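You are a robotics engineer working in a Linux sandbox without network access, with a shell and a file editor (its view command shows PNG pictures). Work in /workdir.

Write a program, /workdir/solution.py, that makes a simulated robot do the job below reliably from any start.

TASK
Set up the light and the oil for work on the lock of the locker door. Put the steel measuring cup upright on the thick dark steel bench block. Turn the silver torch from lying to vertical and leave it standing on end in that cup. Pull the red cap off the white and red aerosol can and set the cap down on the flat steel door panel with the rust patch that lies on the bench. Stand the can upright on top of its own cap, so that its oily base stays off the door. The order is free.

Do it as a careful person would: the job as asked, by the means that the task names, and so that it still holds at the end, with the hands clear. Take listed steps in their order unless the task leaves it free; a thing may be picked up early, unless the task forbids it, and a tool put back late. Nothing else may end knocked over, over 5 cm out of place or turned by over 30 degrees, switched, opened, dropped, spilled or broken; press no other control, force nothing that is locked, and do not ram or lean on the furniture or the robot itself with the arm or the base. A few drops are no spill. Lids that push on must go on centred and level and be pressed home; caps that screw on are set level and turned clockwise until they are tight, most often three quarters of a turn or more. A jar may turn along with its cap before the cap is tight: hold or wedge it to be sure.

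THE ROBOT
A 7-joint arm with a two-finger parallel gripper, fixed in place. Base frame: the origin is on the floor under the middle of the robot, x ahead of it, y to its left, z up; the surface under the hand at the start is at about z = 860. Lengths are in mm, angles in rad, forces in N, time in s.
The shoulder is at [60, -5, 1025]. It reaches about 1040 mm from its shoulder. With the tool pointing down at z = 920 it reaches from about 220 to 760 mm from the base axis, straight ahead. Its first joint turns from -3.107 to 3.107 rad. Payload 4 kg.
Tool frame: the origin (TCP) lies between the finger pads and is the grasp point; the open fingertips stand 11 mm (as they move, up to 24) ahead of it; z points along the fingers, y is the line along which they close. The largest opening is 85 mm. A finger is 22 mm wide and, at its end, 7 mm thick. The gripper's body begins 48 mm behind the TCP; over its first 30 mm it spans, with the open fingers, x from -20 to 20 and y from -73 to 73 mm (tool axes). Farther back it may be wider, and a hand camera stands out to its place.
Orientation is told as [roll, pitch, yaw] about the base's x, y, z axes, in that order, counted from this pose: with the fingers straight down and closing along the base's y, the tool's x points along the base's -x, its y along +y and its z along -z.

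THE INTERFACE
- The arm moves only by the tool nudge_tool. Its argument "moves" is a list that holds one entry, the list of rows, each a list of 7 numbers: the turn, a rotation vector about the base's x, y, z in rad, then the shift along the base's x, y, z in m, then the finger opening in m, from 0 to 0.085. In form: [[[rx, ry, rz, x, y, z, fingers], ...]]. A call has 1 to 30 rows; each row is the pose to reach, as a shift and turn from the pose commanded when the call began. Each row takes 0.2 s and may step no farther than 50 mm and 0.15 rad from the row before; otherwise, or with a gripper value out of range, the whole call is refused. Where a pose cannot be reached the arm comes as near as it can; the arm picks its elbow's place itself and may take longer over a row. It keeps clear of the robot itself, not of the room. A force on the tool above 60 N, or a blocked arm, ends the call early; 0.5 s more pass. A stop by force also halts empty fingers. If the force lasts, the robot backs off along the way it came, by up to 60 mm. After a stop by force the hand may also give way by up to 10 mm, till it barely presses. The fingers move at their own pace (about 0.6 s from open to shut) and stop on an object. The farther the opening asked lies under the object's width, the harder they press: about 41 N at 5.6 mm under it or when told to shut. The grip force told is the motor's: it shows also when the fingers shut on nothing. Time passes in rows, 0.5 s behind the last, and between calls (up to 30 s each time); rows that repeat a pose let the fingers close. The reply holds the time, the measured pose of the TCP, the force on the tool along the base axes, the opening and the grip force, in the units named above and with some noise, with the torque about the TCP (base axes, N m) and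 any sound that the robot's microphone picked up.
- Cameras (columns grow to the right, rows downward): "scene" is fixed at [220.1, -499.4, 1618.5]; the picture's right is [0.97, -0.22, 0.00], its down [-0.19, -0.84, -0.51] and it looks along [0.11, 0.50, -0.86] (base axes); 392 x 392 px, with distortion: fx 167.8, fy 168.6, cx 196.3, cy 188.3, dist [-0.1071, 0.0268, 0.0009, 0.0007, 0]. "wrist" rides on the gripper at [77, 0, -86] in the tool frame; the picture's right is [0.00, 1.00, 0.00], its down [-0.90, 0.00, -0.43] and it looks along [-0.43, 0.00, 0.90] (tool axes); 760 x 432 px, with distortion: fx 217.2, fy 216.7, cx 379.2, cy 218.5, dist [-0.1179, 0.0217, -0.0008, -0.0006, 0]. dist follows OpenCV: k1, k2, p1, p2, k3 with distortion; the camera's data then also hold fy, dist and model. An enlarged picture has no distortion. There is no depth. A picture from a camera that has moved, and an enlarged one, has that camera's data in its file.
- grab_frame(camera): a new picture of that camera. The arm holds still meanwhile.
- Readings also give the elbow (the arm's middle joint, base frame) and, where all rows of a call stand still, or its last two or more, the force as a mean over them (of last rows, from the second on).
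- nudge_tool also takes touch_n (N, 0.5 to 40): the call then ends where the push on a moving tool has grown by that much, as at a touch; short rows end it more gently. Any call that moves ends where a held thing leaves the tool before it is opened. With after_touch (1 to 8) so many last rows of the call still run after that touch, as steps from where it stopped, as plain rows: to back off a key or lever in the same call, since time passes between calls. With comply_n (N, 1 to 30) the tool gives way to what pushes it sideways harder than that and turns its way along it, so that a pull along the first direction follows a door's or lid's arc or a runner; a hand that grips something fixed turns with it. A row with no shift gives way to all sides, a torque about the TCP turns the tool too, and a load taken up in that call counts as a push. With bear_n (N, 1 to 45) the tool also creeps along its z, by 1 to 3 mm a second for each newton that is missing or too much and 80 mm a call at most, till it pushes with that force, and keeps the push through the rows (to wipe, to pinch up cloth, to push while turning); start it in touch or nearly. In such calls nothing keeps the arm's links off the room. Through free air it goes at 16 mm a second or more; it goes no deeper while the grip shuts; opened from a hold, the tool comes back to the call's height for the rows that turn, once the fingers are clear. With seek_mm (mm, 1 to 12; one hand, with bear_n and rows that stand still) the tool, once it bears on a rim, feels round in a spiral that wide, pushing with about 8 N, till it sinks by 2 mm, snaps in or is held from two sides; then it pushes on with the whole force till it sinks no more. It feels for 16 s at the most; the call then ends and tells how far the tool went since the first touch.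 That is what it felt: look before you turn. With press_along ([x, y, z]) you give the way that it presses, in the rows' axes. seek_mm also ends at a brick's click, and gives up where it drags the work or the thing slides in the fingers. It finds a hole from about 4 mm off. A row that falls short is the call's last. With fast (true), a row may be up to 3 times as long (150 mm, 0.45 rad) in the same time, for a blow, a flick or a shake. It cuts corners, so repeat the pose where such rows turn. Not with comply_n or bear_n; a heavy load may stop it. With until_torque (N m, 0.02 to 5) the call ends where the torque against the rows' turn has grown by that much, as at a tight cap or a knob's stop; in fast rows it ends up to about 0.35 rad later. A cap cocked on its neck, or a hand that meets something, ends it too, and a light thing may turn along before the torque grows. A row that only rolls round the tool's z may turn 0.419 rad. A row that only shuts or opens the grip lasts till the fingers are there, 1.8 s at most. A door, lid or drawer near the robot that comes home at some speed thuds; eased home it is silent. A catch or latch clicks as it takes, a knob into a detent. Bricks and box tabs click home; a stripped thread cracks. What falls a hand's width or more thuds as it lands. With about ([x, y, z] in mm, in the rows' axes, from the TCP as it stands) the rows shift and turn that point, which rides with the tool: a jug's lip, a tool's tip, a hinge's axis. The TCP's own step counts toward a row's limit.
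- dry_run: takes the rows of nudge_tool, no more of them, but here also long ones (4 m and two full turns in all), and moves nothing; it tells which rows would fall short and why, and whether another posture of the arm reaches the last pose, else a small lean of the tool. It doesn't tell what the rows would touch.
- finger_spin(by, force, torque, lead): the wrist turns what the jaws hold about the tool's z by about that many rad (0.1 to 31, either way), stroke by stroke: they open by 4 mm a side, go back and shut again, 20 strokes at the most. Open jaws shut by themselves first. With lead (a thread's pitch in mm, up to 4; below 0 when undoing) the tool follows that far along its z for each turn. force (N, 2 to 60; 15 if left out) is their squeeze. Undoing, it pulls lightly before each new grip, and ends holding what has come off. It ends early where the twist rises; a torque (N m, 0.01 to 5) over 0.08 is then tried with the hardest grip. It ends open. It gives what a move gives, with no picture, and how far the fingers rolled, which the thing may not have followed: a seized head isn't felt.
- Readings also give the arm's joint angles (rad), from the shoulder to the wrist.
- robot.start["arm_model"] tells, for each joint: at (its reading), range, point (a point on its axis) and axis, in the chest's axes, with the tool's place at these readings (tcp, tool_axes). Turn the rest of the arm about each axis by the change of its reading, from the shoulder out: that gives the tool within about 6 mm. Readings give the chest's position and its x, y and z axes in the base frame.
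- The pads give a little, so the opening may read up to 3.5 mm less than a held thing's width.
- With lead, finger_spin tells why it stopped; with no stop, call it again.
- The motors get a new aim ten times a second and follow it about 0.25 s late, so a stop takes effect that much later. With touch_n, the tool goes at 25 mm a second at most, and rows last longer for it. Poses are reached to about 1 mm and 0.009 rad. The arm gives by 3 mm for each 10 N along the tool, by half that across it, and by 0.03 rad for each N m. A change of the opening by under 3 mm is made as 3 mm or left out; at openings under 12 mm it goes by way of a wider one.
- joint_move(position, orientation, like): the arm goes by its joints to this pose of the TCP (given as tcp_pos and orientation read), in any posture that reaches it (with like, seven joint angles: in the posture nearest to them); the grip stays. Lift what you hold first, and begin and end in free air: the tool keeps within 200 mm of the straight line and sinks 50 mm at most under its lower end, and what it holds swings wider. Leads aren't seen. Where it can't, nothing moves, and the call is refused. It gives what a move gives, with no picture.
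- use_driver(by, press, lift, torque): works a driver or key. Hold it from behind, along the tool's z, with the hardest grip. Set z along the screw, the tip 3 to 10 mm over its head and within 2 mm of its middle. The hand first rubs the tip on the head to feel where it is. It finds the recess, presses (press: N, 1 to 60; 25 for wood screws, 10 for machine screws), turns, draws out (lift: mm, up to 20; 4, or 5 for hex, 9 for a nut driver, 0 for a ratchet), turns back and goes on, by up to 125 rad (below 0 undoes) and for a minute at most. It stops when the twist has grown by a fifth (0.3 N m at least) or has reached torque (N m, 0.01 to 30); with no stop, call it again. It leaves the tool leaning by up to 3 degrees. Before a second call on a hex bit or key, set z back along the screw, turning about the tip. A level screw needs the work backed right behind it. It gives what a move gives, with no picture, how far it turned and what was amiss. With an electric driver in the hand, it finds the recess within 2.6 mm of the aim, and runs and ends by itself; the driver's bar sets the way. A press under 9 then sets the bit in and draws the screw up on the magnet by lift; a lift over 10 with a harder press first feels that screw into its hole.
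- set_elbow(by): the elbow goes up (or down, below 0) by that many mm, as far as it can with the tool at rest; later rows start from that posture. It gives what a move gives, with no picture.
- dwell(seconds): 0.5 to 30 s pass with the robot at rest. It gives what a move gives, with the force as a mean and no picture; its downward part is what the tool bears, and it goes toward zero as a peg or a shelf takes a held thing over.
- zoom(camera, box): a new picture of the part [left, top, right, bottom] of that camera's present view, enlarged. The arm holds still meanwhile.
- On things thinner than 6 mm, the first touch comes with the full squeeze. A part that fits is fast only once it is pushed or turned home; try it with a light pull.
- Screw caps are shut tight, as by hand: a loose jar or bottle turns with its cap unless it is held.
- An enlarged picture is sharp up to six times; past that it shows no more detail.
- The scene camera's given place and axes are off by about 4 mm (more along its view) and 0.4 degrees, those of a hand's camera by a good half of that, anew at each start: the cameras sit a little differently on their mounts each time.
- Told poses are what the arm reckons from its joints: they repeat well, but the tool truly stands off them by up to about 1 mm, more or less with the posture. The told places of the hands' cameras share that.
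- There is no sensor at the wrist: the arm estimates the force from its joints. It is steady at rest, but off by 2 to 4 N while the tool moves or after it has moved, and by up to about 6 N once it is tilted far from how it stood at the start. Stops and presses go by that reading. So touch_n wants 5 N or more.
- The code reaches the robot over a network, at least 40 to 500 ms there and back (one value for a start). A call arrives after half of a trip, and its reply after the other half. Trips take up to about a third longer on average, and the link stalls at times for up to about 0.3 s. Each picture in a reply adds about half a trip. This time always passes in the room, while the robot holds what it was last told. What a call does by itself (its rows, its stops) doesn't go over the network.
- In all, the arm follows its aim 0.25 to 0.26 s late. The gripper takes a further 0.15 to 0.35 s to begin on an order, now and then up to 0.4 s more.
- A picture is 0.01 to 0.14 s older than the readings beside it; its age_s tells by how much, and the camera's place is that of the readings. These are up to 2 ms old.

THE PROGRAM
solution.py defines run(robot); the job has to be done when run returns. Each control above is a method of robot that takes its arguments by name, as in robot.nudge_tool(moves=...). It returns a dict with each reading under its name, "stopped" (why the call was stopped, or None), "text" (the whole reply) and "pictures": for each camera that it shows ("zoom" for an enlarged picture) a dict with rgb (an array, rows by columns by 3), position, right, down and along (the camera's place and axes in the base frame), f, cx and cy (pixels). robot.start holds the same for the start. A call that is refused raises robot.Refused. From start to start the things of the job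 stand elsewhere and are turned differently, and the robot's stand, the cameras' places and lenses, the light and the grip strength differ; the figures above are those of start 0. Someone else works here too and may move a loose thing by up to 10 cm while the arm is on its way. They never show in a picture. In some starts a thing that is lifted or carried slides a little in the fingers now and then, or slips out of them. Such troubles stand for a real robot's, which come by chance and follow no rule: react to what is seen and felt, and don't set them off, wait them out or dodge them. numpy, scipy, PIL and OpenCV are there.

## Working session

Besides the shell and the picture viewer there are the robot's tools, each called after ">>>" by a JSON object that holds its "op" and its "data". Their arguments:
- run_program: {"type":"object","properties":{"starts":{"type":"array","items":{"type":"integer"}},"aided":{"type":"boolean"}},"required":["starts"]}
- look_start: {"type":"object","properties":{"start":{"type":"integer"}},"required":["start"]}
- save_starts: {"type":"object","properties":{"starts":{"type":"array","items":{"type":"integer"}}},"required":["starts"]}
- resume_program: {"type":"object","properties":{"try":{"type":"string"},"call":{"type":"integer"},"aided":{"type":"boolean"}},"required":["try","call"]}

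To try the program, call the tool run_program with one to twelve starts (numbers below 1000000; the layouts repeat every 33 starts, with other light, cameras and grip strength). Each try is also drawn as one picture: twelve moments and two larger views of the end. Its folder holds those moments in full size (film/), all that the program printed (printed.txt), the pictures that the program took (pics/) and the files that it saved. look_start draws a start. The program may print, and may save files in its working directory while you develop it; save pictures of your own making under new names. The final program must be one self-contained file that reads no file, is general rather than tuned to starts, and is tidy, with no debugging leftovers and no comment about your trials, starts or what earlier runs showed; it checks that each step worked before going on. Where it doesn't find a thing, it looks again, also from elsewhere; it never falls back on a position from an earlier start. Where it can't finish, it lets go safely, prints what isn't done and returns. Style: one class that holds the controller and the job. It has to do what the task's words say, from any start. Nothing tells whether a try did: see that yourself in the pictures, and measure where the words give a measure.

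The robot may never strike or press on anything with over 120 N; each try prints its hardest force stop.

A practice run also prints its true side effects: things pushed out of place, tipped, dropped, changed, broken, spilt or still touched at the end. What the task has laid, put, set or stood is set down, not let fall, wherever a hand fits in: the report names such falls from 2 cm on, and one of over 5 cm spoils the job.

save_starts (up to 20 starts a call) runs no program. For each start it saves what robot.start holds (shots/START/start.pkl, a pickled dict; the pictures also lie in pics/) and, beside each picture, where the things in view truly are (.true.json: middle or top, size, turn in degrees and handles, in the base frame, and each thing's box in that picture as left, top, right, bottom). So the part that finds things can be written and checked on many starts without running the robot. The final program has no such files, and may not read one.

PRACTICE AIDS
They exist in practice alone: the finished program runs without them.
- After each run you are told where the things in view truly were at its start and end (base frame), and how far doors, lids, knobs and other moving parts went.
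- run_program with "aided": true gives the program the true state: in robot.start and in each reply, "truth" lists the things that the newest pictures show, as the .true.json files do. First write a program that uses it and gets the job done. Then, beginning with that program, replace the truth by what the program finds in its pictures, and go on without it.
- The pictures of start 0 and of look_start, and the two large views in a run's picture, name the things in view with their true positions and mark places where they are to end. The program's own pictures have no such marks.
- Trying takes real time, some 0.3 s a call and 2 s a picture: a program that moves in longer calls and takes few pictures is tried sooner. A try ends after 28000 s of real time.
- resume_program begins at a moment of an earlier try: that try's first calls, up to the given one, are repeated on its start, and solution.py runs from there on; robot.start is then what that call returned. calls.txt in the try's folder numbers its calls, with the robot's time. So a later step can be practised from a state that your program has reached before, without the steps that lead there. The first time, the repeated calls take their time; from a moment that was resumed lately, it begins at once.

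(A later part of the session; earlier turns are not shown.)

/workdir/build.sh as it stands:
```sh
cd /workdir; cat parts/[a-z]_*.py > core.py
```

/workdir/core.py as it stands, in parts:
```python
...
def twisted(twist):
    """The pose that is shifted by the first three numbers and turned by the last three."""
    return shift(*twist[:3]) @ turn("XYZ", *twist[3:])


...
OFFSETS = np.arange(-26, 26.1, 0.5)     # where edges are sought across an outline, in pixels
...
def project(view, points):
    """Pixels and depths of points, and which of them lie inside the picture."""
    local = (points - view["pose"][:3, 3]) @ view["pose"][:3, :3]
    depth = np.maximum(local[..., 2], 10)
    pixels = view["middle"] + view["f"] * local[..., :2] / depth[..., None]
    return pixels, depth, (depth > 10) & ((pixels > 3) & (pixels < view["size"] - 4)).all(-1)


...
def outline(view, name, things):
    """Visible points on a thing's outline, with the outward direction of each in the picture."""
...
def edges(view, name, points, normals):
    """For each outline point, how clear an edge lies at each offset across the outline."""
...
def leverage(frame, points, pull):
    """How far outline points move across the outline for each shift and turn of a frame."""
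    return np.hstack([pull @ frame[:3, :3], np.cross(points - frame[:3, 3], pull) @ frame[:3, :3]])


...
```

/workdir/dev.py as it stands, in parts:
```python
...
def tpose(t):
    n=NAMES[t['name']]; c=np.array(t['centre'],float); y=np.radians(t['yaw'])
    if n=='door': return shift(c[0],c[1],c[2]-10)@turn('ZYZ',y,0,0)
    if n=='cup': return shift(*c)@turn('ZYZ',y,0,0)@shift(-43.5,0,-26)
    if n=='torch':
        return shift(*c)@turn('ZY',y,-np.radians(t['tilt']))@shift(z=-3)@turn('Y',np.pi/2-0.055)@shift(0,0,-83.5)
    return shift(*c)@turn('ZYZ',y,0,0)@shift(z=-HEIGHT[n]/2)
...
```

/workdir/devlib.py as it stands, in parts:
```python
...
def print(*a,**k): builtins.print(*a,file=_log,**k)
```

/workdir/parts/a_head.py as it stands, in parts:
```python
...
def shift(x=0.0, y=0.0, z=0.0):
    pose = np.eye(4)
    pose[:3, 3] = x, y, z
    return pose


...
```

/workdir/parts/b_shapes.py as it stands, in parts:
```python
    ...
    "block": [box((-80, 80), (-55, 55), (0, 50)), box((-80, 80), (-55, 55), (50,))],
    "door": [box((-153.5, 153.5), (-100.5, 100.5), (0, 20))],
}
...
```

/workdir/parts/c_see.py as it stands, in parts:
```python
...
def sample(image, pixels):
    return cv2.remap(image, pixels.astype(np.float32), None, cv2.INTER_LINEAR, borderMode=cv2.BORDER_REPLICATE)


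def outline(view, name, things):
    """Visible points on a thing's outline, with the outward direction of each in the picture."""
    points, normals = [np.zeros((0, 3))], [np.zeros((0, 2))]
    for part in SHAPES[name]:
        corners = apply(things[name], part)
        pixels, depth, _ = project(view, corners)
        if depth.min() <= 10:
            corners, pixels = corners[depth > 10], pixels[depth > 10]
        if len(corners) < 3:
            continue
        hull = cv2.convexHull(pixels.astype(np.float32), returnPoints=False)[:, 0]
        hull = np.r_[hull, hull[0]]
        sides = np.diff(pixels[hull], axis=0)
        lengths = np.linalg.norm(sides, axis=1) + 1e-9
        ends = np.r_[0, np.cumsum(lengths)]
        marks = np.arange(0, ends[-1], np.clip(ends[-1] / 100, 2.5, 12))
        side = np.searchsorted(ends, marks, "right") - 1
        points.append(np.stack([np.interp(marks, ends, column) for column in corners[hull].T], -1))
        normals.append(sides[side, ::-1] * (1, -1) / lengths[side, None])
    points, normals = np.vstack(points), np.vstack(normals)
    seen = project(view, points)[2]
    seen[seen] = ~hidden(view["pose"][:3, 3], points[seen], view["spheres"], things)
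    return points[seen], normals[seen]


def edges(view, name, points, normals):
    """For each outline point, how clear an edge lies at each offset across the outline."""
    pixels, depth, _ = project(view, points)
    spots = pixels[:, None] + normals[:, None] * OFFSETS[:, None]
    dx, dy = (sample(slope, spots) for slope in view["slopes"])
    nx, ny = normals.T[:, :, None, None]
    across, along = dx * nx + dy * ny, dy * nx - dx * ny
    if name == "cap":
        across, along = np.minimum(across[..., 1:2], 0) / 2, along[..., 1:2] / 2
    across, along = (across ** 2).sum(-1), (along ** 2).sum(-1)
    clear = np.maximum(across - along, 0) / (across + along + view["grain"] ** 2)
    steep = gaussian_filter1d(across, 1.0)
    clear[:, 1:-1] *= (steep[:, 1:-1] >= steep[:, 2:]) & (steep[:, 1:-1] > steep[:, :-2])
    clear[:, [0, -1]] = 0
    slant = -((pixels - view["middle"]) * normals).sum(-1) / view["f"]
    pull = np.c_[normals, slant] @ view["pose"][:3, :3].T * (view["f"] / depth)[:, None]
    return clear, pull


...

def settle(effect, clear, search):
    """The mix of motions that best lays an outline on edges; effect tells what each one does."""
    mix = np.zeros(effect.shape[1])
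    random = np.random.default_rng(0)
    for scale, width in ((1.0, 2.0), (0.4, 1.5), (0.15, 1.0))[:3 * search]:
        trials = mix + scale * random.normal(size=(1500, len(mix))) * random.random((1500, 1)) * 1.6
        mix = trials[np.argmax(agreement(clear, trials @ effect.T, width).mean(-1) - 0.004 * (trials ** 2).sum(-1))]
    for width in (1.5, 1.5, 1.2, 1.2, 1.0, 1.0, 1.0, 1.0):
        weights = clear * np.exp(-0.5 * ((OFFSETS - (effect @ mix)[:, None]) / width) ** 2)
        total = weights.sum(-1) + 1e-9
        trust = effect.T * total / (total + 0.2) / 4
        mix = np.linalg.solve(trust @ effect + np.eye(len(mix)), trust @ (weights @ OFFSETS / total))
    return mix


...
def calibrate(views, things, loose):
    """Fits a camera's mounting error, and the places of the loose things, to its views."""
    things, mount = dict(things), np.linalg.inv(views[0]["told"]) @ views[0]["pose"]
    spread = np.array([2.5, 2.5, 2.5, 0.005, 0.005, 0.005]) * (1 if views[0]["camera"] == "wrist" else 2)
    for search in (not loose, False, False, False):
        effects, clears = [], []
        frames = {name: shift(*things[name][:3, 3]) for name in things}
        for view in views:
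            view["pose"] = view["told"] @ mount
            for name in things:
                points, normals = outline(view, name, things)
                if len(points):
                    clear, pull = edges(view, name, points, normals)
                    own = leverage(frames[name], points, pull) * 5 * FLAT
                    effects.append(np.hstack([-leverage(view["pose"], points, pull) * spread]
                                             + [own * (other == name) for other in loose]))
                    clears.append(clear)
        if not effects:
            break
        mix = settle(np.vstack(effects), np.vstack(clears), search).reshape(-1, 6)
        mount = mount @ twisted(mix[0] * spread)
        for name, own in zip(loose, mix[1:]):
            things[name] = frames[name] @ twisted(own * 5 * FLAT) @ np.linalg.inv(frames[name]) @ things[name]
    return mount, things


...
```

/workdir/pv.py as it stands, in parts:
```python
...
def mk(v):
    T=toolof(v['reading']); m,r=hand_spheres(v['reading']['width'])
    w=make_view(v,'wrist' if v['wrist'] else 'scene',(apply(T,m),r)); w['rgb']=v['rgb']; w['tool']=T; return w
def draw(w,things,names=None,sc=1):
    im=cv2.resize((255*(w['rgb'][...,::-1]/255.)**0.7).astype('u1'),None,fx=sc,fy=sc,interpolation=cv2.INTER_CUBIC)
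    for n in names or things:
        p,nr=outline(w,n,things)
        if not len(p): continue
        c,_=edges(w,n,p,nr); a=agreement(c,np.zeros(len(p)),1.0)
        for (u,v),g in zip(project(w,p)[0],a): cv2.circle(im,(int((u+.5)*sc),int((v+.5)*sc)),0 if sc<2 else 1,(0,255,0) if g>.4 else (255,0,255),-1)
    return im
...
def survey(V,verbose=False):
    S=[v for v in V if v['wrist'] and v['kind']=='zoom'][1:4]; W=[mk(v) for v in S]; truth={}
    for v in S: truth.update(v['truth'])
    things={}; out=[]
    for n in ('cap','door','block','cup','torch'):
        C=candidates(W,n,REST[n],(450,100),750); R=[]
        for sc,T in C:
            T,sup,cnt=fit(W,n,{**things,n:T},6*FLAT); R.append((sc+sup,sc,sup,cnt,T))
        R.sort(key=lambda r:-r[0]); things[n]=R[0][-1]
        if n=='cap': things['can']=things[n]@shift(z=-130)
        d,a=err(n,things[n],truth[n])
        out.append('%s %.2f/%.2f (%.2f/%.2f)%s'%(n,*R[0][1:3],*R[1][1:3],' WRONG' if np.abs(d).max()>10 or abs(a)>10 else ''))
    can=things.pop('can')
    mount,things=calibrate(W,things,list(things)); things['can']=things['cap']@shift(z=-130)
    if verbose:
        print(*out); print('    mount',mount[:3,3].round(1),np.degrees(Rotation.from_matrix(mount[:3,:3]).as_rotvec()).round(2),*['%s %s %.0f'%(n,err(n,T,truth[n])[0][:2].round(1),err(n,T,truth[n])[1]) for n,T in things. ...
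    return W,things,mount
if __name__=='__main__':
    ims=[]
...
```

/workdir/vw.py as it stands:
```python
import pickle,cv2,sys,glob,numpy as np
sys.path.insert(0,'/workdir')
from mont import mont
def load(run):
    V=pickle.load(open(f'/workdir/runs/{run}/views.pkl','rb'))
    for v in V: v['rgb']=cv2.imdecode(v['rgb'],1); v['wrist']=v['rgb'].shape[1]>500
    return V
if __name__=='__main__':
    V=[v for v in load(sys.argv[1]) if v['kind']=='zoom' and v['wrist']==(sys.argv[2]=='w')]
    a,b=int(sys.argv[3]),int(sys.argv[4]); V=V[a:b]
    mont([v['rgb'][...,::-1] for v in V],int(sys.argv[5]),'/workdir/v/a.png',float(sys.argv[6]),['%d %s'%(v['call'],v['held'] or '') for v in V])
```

View /workdir/v/a.png

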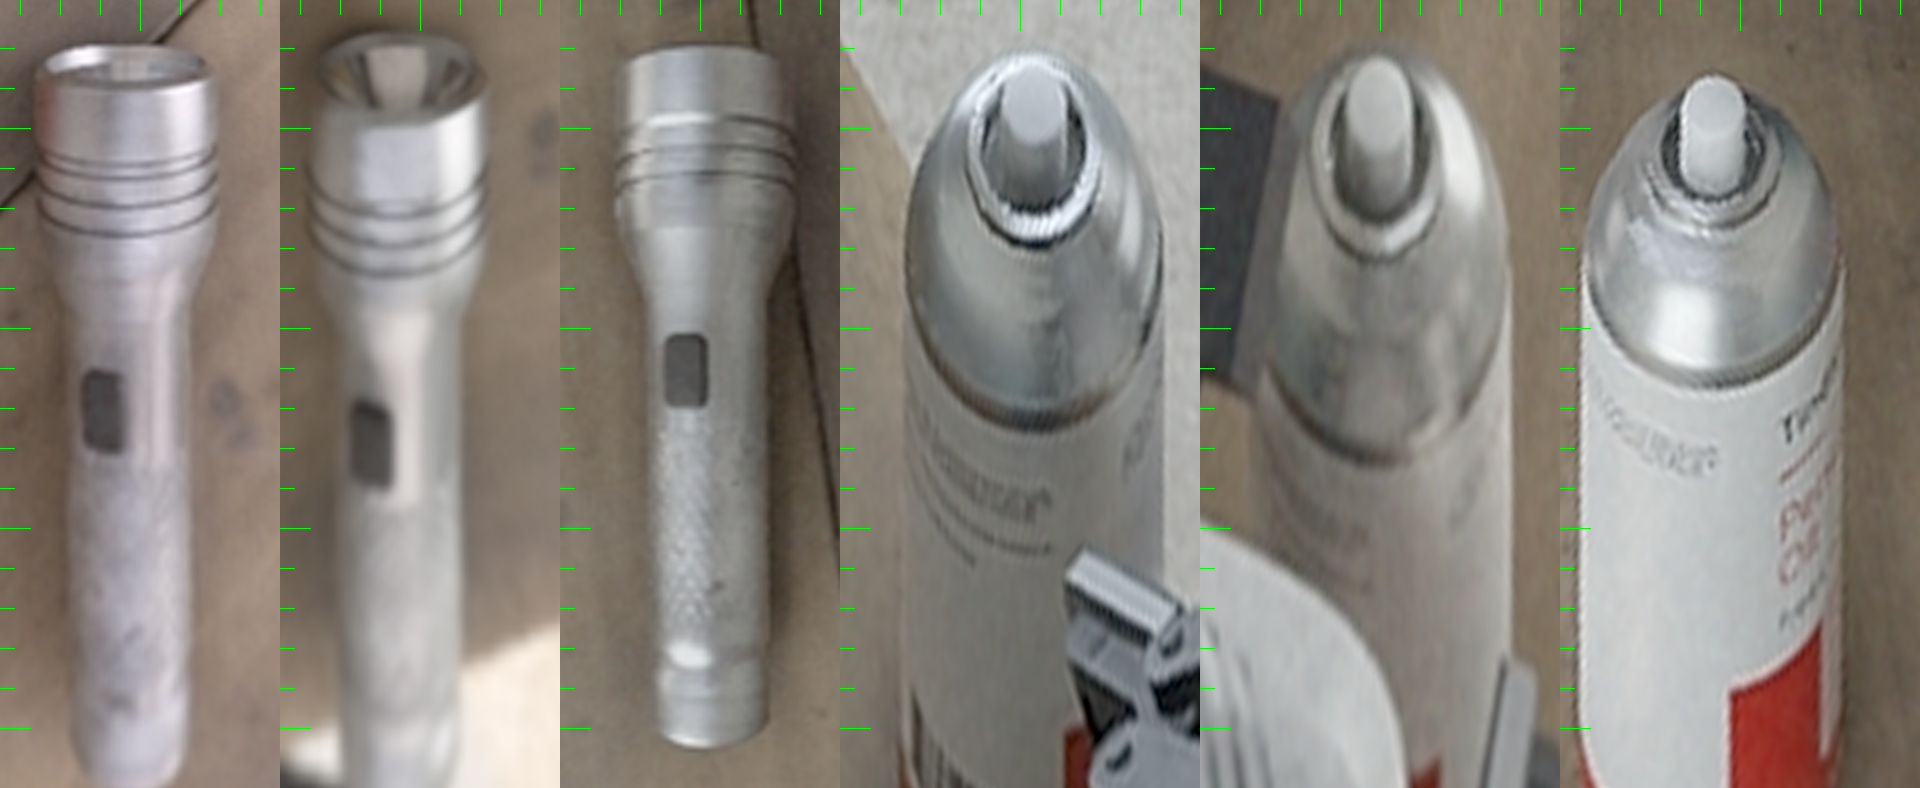

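```bash
cd /workdir && sed -i 's/marks = np.arange(0, ends\[-1\], np.clip/marks = np.arange(0, ends[-1] - 0.5, np.clip/' parts/c_see.py && sh build.sh && python pv.py 017_start{1,2,3,5,6,8,9,10}
```

```text
cap 1.12/0.55 (0.30/0.08) door 1.06/0.59 (0.62/0.33) block 0.95/0.70 (0.57/0.56) cup 0.94/0.55 (0.64/0.45) torch 0.84/0.34 (0.69/0.37) WRONG
    mount [ 2.   1.2 -6.6] [ 0.03 -0.16 -0.2 ] cap [2.7 1. ] 0 door [3.5 7.9] -0 block [-2.3  3.6] 0 cup [ 3.6 -0. ] 0 torch [-8.9 24. ] 0
    017_start1 6.3s
cap 1.03/0.43 (0.27/0.09) door 1.10/0.57 (0.62/0.29) block 0.87/0.64 (0.61/0.39) cup 0.96/0.43 (0.69/0.39) torch 0.76/0.30 (0.66/0.34)
    mount [ 6.7  1.  -2.8] [ 0.15 -0.37  0.02] cap [ 0.4 -0.7] 0 door [3.1 5.5] -0 block [-1.5  1.6] -0 cup [ 1.1 -1. ] -0 torch [-3.3  0.4] 0
    017_start2 6.2s
cap 1.15/0.63 (0.31/0.01) door 1.11/0.63 (0.63/0.32) block 0.93/0.72 (0.61/0.38) cup 1.02/0.58 (0.69/0.44) torch 0.66/0.43 (0.68/0.32) WRONG
    mount [-0.3  0.9 -5.8] [ 0.25  0.07 -0.26] cap [0.2 2.1] 0 door [0.4 9. ] 0 block [-5.9  3. ] 0 cup [0.7 0.4] 0 torch [-464.4  528.8] 54
    017_start3 5.9s
cap 1.07/0.51 (0.26/0.02) door 1.06/0.60 (0.60/0.35) block 0.94/0.71 (0.59/0.48) cup 0.91/0.52 (0.70/0.46) torch 0.66/0.46 (0.62/0.33) WRONG
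    mount [ 1.1 -2.8 -6.8] [-0.27  0.15 -0.49] cap [-0.9  1.6] 0 door [-1.3  6.5] 0 block [-5.   1.4] 1 cup [-0.6  0.1] 1 torch [ 18.7 -16.7] 1
    017_start5 6.2s
cap 1.08/0.53 (0.34/0.01) door 1.02/0.56 (0.59/0.33) block 1.00/0.54 (0.58/0.36) cup 1.01/0.48 (0.68/0.39) torch 0.78/0.44 (0.71/0.35)
    mount [ 4.6 -3.1 -6.7] [-0.23 -0.21 -0.09] cap [0.8 0.3] 0 door [7.7 8.3] 0 block [-1.4  1.3] -1 cup [ 2.6 -2.3] -0 torch [ -6.  -16.4] 1
    017_start6 6.2s
cap 1.00/0.47 (0.41/0.01) door 0.94/0.59 (0.55/0.31) block 0.74/0.74 (0.51/0.41) cup 0.83/0.59 (0.50/0.45) torch 0.62/0.44 (0.56/0.34)
    mount [-0.3 -0.6 -9.1] [ 0.18 -0.03 -0.46] cap [-0.9  1.3] 0 door [6.7 7.2] 0 block [-1.2  9.7] 0 cup [ 2.7 -1.2] 0 torch [ 1.8 -4.7] 1
    017_start8 5.9s
cap 1.14/0.60 (0.31/0.04) door 1.01/0.67 (0.62/0.38) block 0.77/0.66 (0.57/0.32) cup 0.81/0.55 (0.61/0.43) torch 0.85/0.43 (0.78/0.37)
    mount [ 2.2 -0.8 -1.4] [-0.16 -0.03 -0.39] cap [0.8 2.9] 0 door [-1.   8.9] 0 block [-3.5  0.2] 1 cup [0.3 1.6] 1 torch [ 5.8 -0.2] 2
    017_start9 6.1s
cap 0.88/0.32 (0.33/0.05) door 0.96/0.40 (0.55/0.37) block 1.01/0.43 (0.60/0.47) cup 0.85/0.40 (0.48/0.31) torch 0.80/0.35 (0.75/0.26) WRONG
    mount [ 4.5 -2.3  0.7] [-0.09  0.22 -0.28] cap [-0.3 -0.4] 0 door [-0.1  5.7] 0 block [-1.   0.9] 0 cup [1.6 2.2] 0 torch [10.1 14. ] 1
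    017_start10 6.1s
```

```bash
cd /workdir && python - <<'E'
from pv import *
ims=[]
for run,i in (('017_start9',2),('017_start1',1)):
    V=load(run); S=[v for v in V if v['wrist'] and v['kind']=='zoom']; v=S[i]; w=mk(v)
    things={n:tpose(t) for n,t in v['truth'].items()}
    print({k:x for k,x in v.items() if k not in('rgb','truth','things')})
    ims.append(draw(w,things,sc=3)[30:800,500:2100])
cv2.imwrite('/workdir/v/a.png',np.vstack(ims))
E
```

```text
{'position': array([ 386.8,  304.4, 1336.6]), 'right': array([ 6.803e-01, -7.330e-01, -6.000e-04]), 'down': array([-0.7252, -0.6732,  0.1443]), 'along': array([-0.1062, -0.0978, -0.9895]), 'f': 190.1, 'cx': 378.3, 'cy': 219.3, 'age_s': 0.103, 'kind': 'zoom', 'tag': 'go survey find_all', 'call': 6, 'reading': {'tcp_pos': [353.4, 271.9, 1230.3], 'orientation': [0.0, 0.298, -2.395], 'width': 85.2}, 'held': None, 'wrist': True}
{'position': array([ 381.7,  267.8, 1335.7]), 'right': array([ 0.9764,  0.216 , -0.0026]), 'down': array([ 0.2141, -0.9664,  0.1425]), 'along': array([ 0.0283, -0.1397, -0.9898]), 'f': 190.1, 'cx': 378.3, 'cy': 219.3, 'age_s': 0.113, 'kind': 'zoom', 'tag': 'go survey find_all', 'call': 4, 'reading': {'tcp_pos': [392.6, 223.0, 1229.4], 'orientation': [-0.004, 0.302, -1.355], 'width': 85.2}, 'held': None, 'wrist': True}
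```

View /workdir/v/a.png

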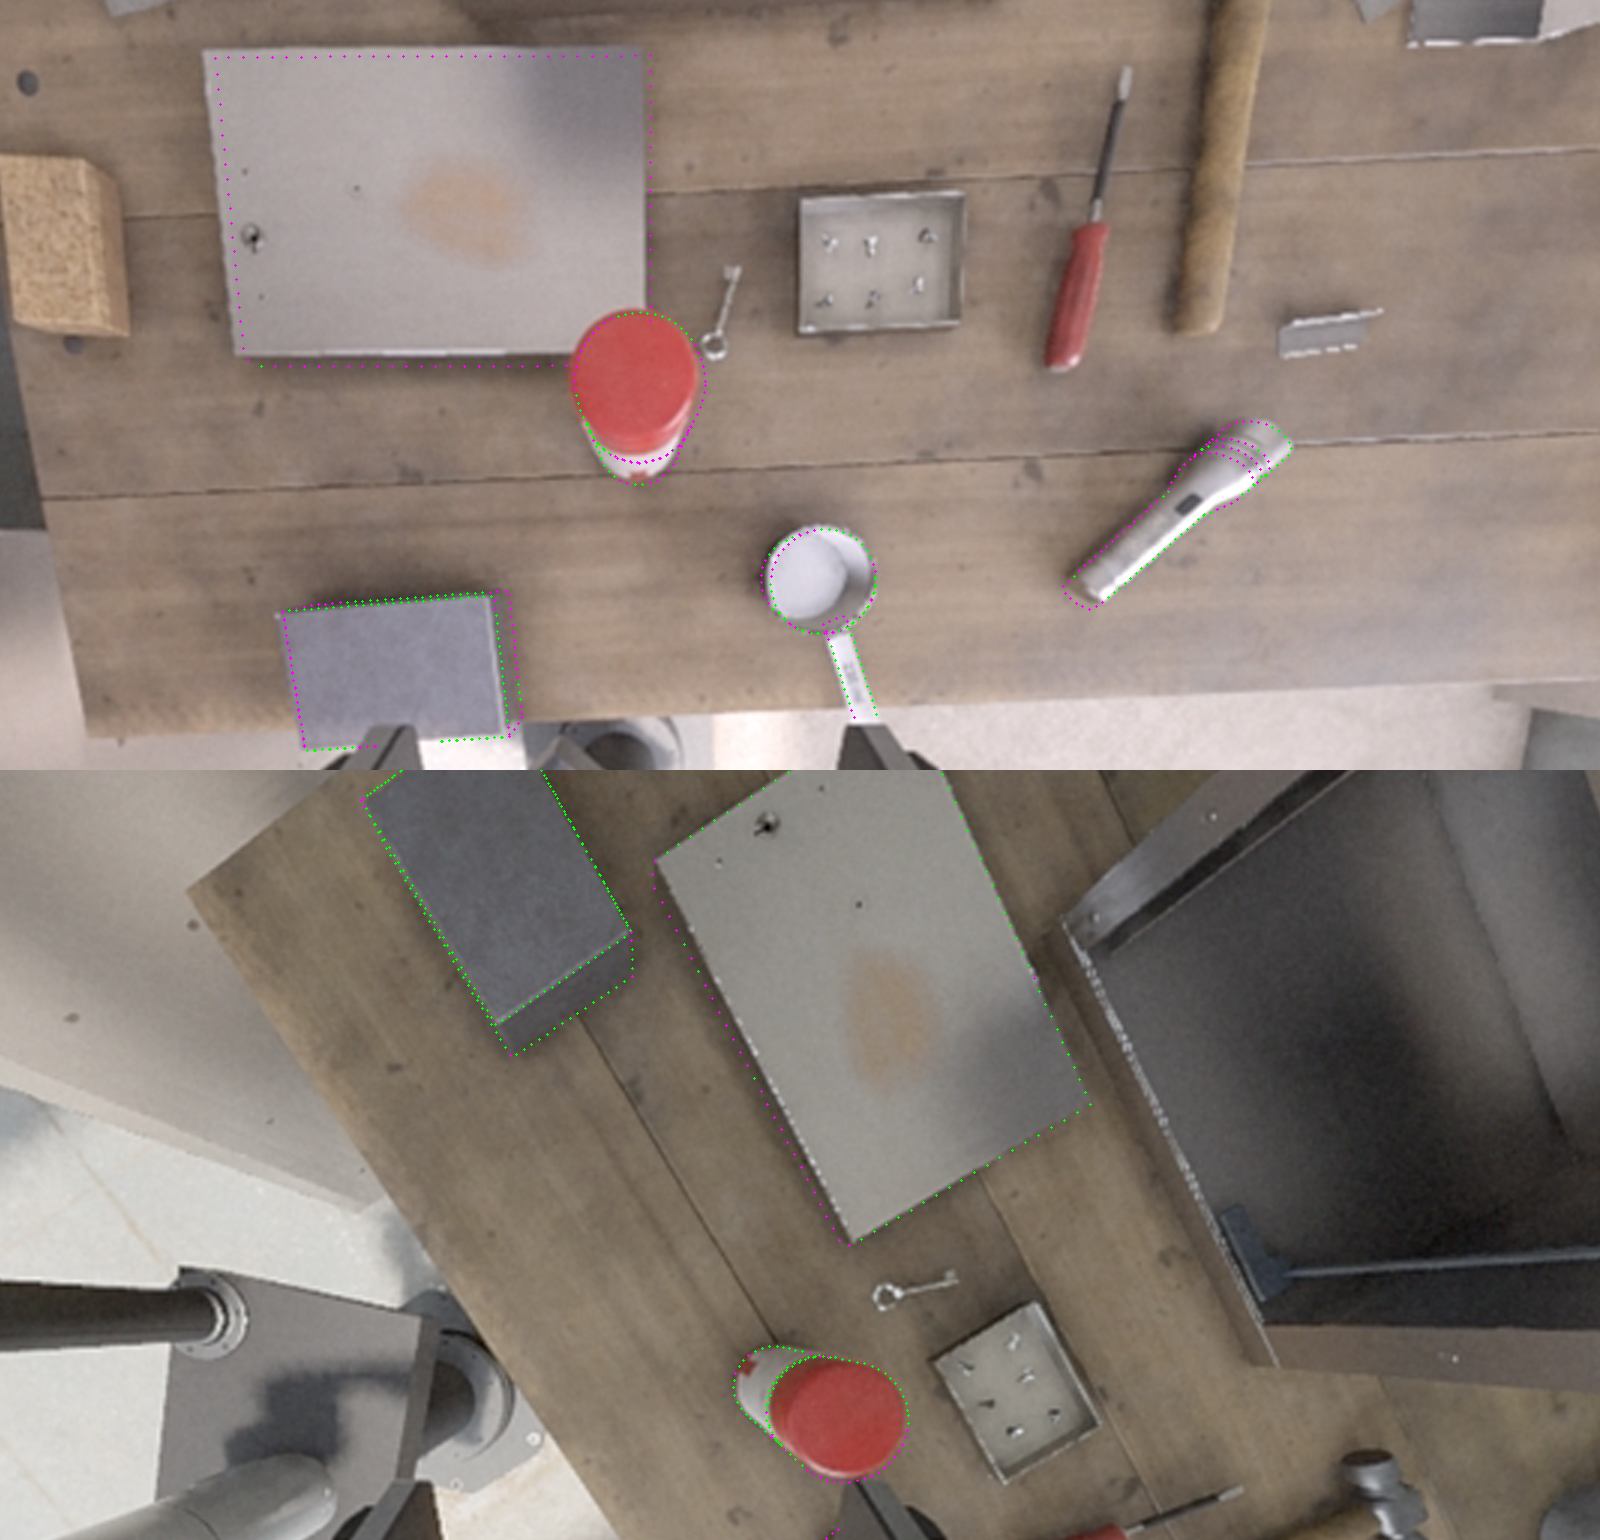

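```bash
cd /workdir && python - <<'E'
s=open('parts/b_shapes.py').read()
s=s.replace('(-100.5, 100.5), (0, 20))]','(-100.5, 100.5), (19, 20))]')
open('parts/b_shapes.py','w').write(s)
s=open('parts/c_see.py').read()
s=s.replace('''    for width in (1.5, 1.5, 1.2, 1.2, 1.0, 1.0, 1.0, 1.0):
''','''    for width in np.geomspace(width, 1.0, 10):
''').replace('def settle(effect, clear, search):','def settle(effect, clear, search, width=1.5):').replace('''    for scale, width in ((1.0, 2.0), (0.4, 1.5), (0.15, 1.0))[:3 * search]:''','''    for scale, blur in ((1.0, 2.0), (0.4, 1.5), (0.15, 1.0))[:3 * search]:''').replace('trials @ effect.T, width)','trials @ effect.T, blur)')
s=s.replace('''    for search in (not loose, False, False, False):''','''    for width in (5.0, 3.0, 1.5, 1.2):''').replace('np.vstack(clears), search).reshape','np.vstack(clears), False, width).reshape')
s=s.replace('''    steep = gaussian_filter1d(across, 1.0)
''','''    if name != "cap":
        browner = gaussian_filter1d(sample(view["tint"], spots)[..., 1], 3.0, order=1)
        clear *= np.clip(0.75 + 20 * browner, 0.5, 1.0)
    steep = gaussian_filter1d(across, 1.0)
''')
open('parts/c_see.py','w').write(s)
s=open('pv.py').read()
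s=s.replace('''    for n in ('cap','door','block','cup','torch'):
''','''    for n in ('cap','door','block','cup','torch'):
        if n=='torch':
            can=things.pop('can'); mount,things=calibrate(W,things,list(things)); things['can']=things['cap']@shift(z=-130)
            for w in W: w['pose']=w['told']@mount
''').replace('''    can=things.pop('can')
    mount,things=calibrate(W,things,list(things)); things['can']=things['cap']@shift(z=-130)
''','')
open('pv.py','w').write(s)
E
sh build.sh && python pv.py 017_start{1,2,3,5,6,8,9,10} | grep -v 017
```

```text
cap 1.12/0.55 (0.30/0.08) door 1.06/0.84 (0.62/0.53) block 0.95/0.69 (0.57/0.49) cup 0.94/0.53 (0.64/0.42) torch 0.82/0.36 (0.69/0.26)
    mount [ 1.6 -0.3 -3.8] [-0.22 -0.11 -0.25] cap [1.7 0.8] 0 door [0.3 2.1] 0 block [-1.2  0.1] 0 cup [1.9 0.5] 0 torch [9.  2.4] 1
cap 1.03/0.43 (0.27/0.09) door 1.10/0.60 (0.62/0.28) block 0.87/0.63 (0.61/0.30) cup 0.96/0.42 (0.69/0.37) torch 0.67/0.34 (0.69/0.32) WRONG
    mount [ 3.2 -2.5 -3.5] [-0.35  0.1   0.05] cap [0.5 0.1] 0 door [0.7 0.6] 0 block [ 0.1 -0.8] -0 cup [ 1.4 -1.3] -0 torch [-633.3  691.1] 163
cap 1.15/0.63 (0.31/0.01) door 1.11/0.89 (0.63/0.52) block 0.93/0.71 (0.61/0.29) cup 1.02/0.57 (0.69/0.43) torch 0.68/0.40 (0.70/0.33) WRONG
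    mount [ 0.3 -0.4 -3.5] [ 0.06  0.03 -0.12] cap [0.3 1.6] 0 door [-1.1  3.6] 0 block [-3.5  1.6] 0 cup [-0.3 -0.1] 0 torch [-462.8  527.7] 55
cap 1.07/0.51 (0.26/0.02) door 1.06/0.76 (0.60/0.46) block 0.94/0.71 (0.59/0.43) cup 0.91/0.51 (0.70/0.44) torch 0.67/0.48 (0.62/0.39) WRONG
    mount [ 1.4 -3.7 -4.8] [-0.39  0.12 -0.45] cap [-0.9  1.2] 0 door [-2.6  2.9] 0 block [-3.7 -0.2] 1 cup [-1.1 -0. ] 1 torch [ 14.5 -12.5] 1
cap 1.08/0.53 (0.34/0.01) door 1.02/0.57 (0.59/0.26) block 1.00/0.54 (0.58/0.33) cup 1.01/0.47 (0.68/0.36) torch 0.66/0.67 (0.76/0.34) WRONG
    mount [ 1.6 -1.4 -4.4] [-0.1   0.2  -0.25] cap [ 0.3 -0.4] 0 door [0.8 1.3] 0 block [-1.3 -0.8] -1 cup [ 1.6 -2.1] 0 torch [-513.4  559.2] 32
cap 1.00/0.47 (0.41/0.01) door 0.94/0.82 (0.55/0.46) block 0.74/0.72 (0.53/0.37) cup 0.83/0.56 (0.50/0.41) torch 0.63/0.50 (0.54/0.31)
    mount [ 0.3 -3.  -6.1] [-0.2  -0.06 -0.45] cap [-0.9  1. ] 0 door [-0.3  4.6] 0 block [-2.6  5.6] 0 cup [ 2.1 -0.4] 0 torch [ 0.7 -0.3] 1
cap 1.14/0.59 (0.31/0.04) door 1.01/0.60 (0.62/0.31) block 0.77/0.63 (0.58/0.27) cup 0.81/0.54 (0.61/0.41) torch 0.87/0.40 (0.81/0.36)
    mount [ 1.9 -3.3  1.1] [-0.52  0.03 -0.35] cap [0.2 2.4] 0 door [-2.9  3.5] 1 block [-2.4 -0.6] 1 cup [-0.1  1.6] 1 torch [2.5 0.8] 2
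cap 0.88/0.33 (0.33/0.05) door 0.96/0.44 (0.55/0.34) block 1.01/0.42 (0.55/0.42) cup 0.85/0.37 (0.48/0.27) torch 0.85/0.25 (0.75/0.30) WRONG
    mount [ 4.3 -4.3  2.3] [-0.36  0.25 -0.12] cap [0. 0.] 0 door [-0.5  1.6] 0 block [-0.3  0.5] 0 cup [1.3 2.4] 0 torch [18.8  3.3] 0
```

```bash
cd /workdir && cat > cal.py <<'E'
from pv import *
import core
def truthviews(run):
    V=[v for v in load(run) if v['wrist'] and v['kind']=='zoom']; out=[]
    for v in V:
        w=mk(v); w['things']={n:tpose(t) for n,t in v['truth'].items() if n=='torch' or n=='door' or t['tilt']<=1}; w['v']=v; out.append(w)
    return out
def jointcal(W,extra=False):
    mount=np.eye(4); spread=np.array([2.5]*3+[.005]*3)*2; ex=np.zeros(2)
    for width in (4,2.5,1.5,1.2):
        E=[];C=[]
        for w in W:
            w['pose']=w['told']@mount
            for n in w['things']:
                if n in('torch','can'): continue
                p,nr=outline(w,n,w['things'])
                if len(p):
                    c,pull=edges(w,n,p,nr); px=project(w,p)[0]-w['middle']
                    E.append(np.hstack([-leverage(w['pose'],p,pull)*spread,px*nr*0.01*extra])); C.append(c)
        m=settle(np.vstack(E),np.vstack(C),False,width); ex=m[6:]*0.01
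        mount=mount@twisted(m[:6]*spread)
    for w in W: w['pose']=w['told']@mount
    return mount,ex
if __name__=='__main__':
    R={}; M={}
    for run in sys.argv[1:]:
        W=truthviews(run); m2,ex=jointcal(W,True); mount,_=jointcal(W); M[run]=mount
        print(run,mount[:3,3].round(1),np.degrees(Rotation.from_matrix(mount[:3,:3]).as_rotvec()).round(2),'scale',ex.round(4),'grain %.3f'%np.median([w['grain'] for w in W]))
        for w in W:
            for n,T in w['things'].items():
                p,nr=outline(w,n,w['things'])
                if not len(p): continue
                c,pull=edges(w,n,p,nr); k=np.linalg.norm(pull,axis=1); loc=(p-T[:3,3])@T[:3,:3]; d=(pull/k[:,None])@T[:3,:3]
                wt=c*np.exp(-.5*(OFFSETS/2.5)**2); tot=wt.sum(1)+1e-9; off=OFFSETS[wt.argmax(1)]/k
                for l,dd,o,t,kk in zip(loc,d,off,wt.max(1),k):
                    if kk<(0.8 if n in('torch','can','cap','cup') else 0.4): continue
                    key=(n,int(round(l[2]/12)*12) if n!='can' else int(l[2]//4*4*(l[2]>115)),'z' if abs(dd[2])>.8 else ('x' if abs(dd[0])>abs(dd[1]) else 'y') if n in('door','block') else 'r',int(np.hypot(*l[:2])//8*8) if n=='can' else int(np.hypot(*l[:2])>42) if n=='cup' else 0)
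                    R.setdefault(key,[]).append((o,t))
    pickle.dump(M,open('/workdir/mounts.pkl','wb'))
    print(*['%s%s n%d %.1f q%.2f |'%(k[0],k[1:],len(r),np.median([o for o,t in r if t>.3] or [9]),np.mean([t for o,t in r])) for k,r in sorted(R.items()) if len(r)>60])
E
python cal.py 017_start{1,2,5,6,8,9,10} | tr -d "'"
```

```text
017_start1 [ 1.7  1.1 -0.8] [-0.09 -0.22 -0.06] scale [-0.001   0.0018] grain 0.024
017_start2 [ 2.8 -1.9 -2. ] [-0.31  0.1  -0.01] scale [-0.0067 -0.0065] grain 0.019
017_start5 [ 2.6 -3.9 -1.7] [-0.39 -0.02 -0.05] scale [-0.0013 -0.0015] grain 0.022
017_start6 [ 0.6 -0.6  0.5] [-0.1   0.17 -0.22] scale [-0.0081 -0.0057] grain 0.025
017_start8 [-0.  -1.2 -2. ] [-0.06 -0.07  0.11] scale [-0.003  -0.0038] grain 0.019
017_start9 [ 3.1 -1.9  4.6] [-0.3  -0.07  0.24] scale [0.0022 0.0008] grain 0.022
017_start10 [ 4.8 -2.7  3.8] [-0.2   0.21  0.01] scale [0.0035 0.0029] grain 0.019
block(0, x, 0) n923 -1.1 q0.64 | block(0, y, 0) n1654 -0.6 q0.65 | block(0, z, 0) n439 -0.9 q0.67 | block(12, x, 0) n134 -0.8 q0.73 | block(12, y, 0) n144 -1.3 q0.69 | block(24, x, 0) n139 -0.8 q0.78 | block(24, y, 0) n132 -1.3 q0.72 | block(36, x, 0) n131 -0.9 q0.76 | block(36, y, 0) n131 -1.2 q0.73 | block(48, x, 0) n4277 -0.5 q0.75 | block(48, y, 0) n6178 -0.5 q0.74 | block(48, z, 0) n2371 0.0 q0.73 | can(0, r, 32) n1233 0.0 q0.69 | can(120, r, 32) n6554 0.0 q0.54 | can(120, z, 32) n100 -0.6 q0.06 | can(128, r, 24) n63 0.5 q0.54 | can(132, r, 24) n963 1.3 q0.45 | can(144, r, 8) n2109 0.2 q0.46 | can(152, r, 0) n61 0.2 q0.64 | can(156, r, 0) n61 0.0 q0.70 | can(160, r, 0) n2888 -0.2 q0.58 | can(160, z, 0) n75 0.5 q0.41 | cap(0, r, 0) n1728 -0.9 q0.63 | cap(0, z, 0) n182 -1.5 q0.54 | cap(12, r, 0) n394 -0.8 q0.79 | cap(24, r, 0) n427 -0.8 q0.79 | cap(36, r, 0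) n392 -0.9 q0.76 | cap(48, r, 0) n1455 -1.3 q0.63 | cap(48, z, 0) n170 -0.6 q0.67 | cup(0, r, 0) n1081 0.0 q0.41 | cup(0, z, 0) n139 0.2 q0.43 | cup(12, r, 0) n268 -0.4 q0.41 | cup(24, r, 0) n283 -0.5 q0.44 | cup(36, r, 0) n309 -0.5 q0.51 | cup(48, r, 0) n7686 0.4 q0.67 | cup(48, r, 1) n3803 0.0 q0.74 | cup(48, z, 0) n1310 0.0 q0.59 | cup(48, z, 1) n720 -0.5 q0.55 | door(24, x, 0) n3126 0.0 q0.85 | door(24, y, 0) n4228 0.0 q0.85 | door(24, z, 0) n1473 0.0 q0.74 | torch(0, r, 0) n382 -0.3 q0.42 | torch(0, z, 0) n136 -0.9 q0.27 | torch(12, r, 0) n275 0.0 q0.53 | torch(24, r, 0) n336 0.0 q0.55 | torch(36, r, 0) n337 0.0 q0.62 | torch(48, r, 0) n414 0.0 q0.64 | torch(60, r, 0) n459 0.0 q0.66 | torch(72, r, 0) n432 0.0 q0.61 | torch(84, r, 0) n328 0.4 q0.64 | torch(96, r, 0) n374 0.3 q0.59 | torch(108, r, 0) n534 -0.6 q0.48 | torch(120, r, 0) n668 -0.7 q0.52 | torch(132, r, 0) n1461 0.0 q0.54 | torch(132, z, 0) n573 0.5 q0.41 | torch(144, r, 0) n2238 0.2 q0.48 | torch(144, z, 0) n1294 0.0 q0.41 | torch(156, r, 0) n512 0.3 q0.57 | torch(168, r, 0) n541 -1.2 q0.35 | torch(168, z, 0) n737 -1.1 q0.40 |
```

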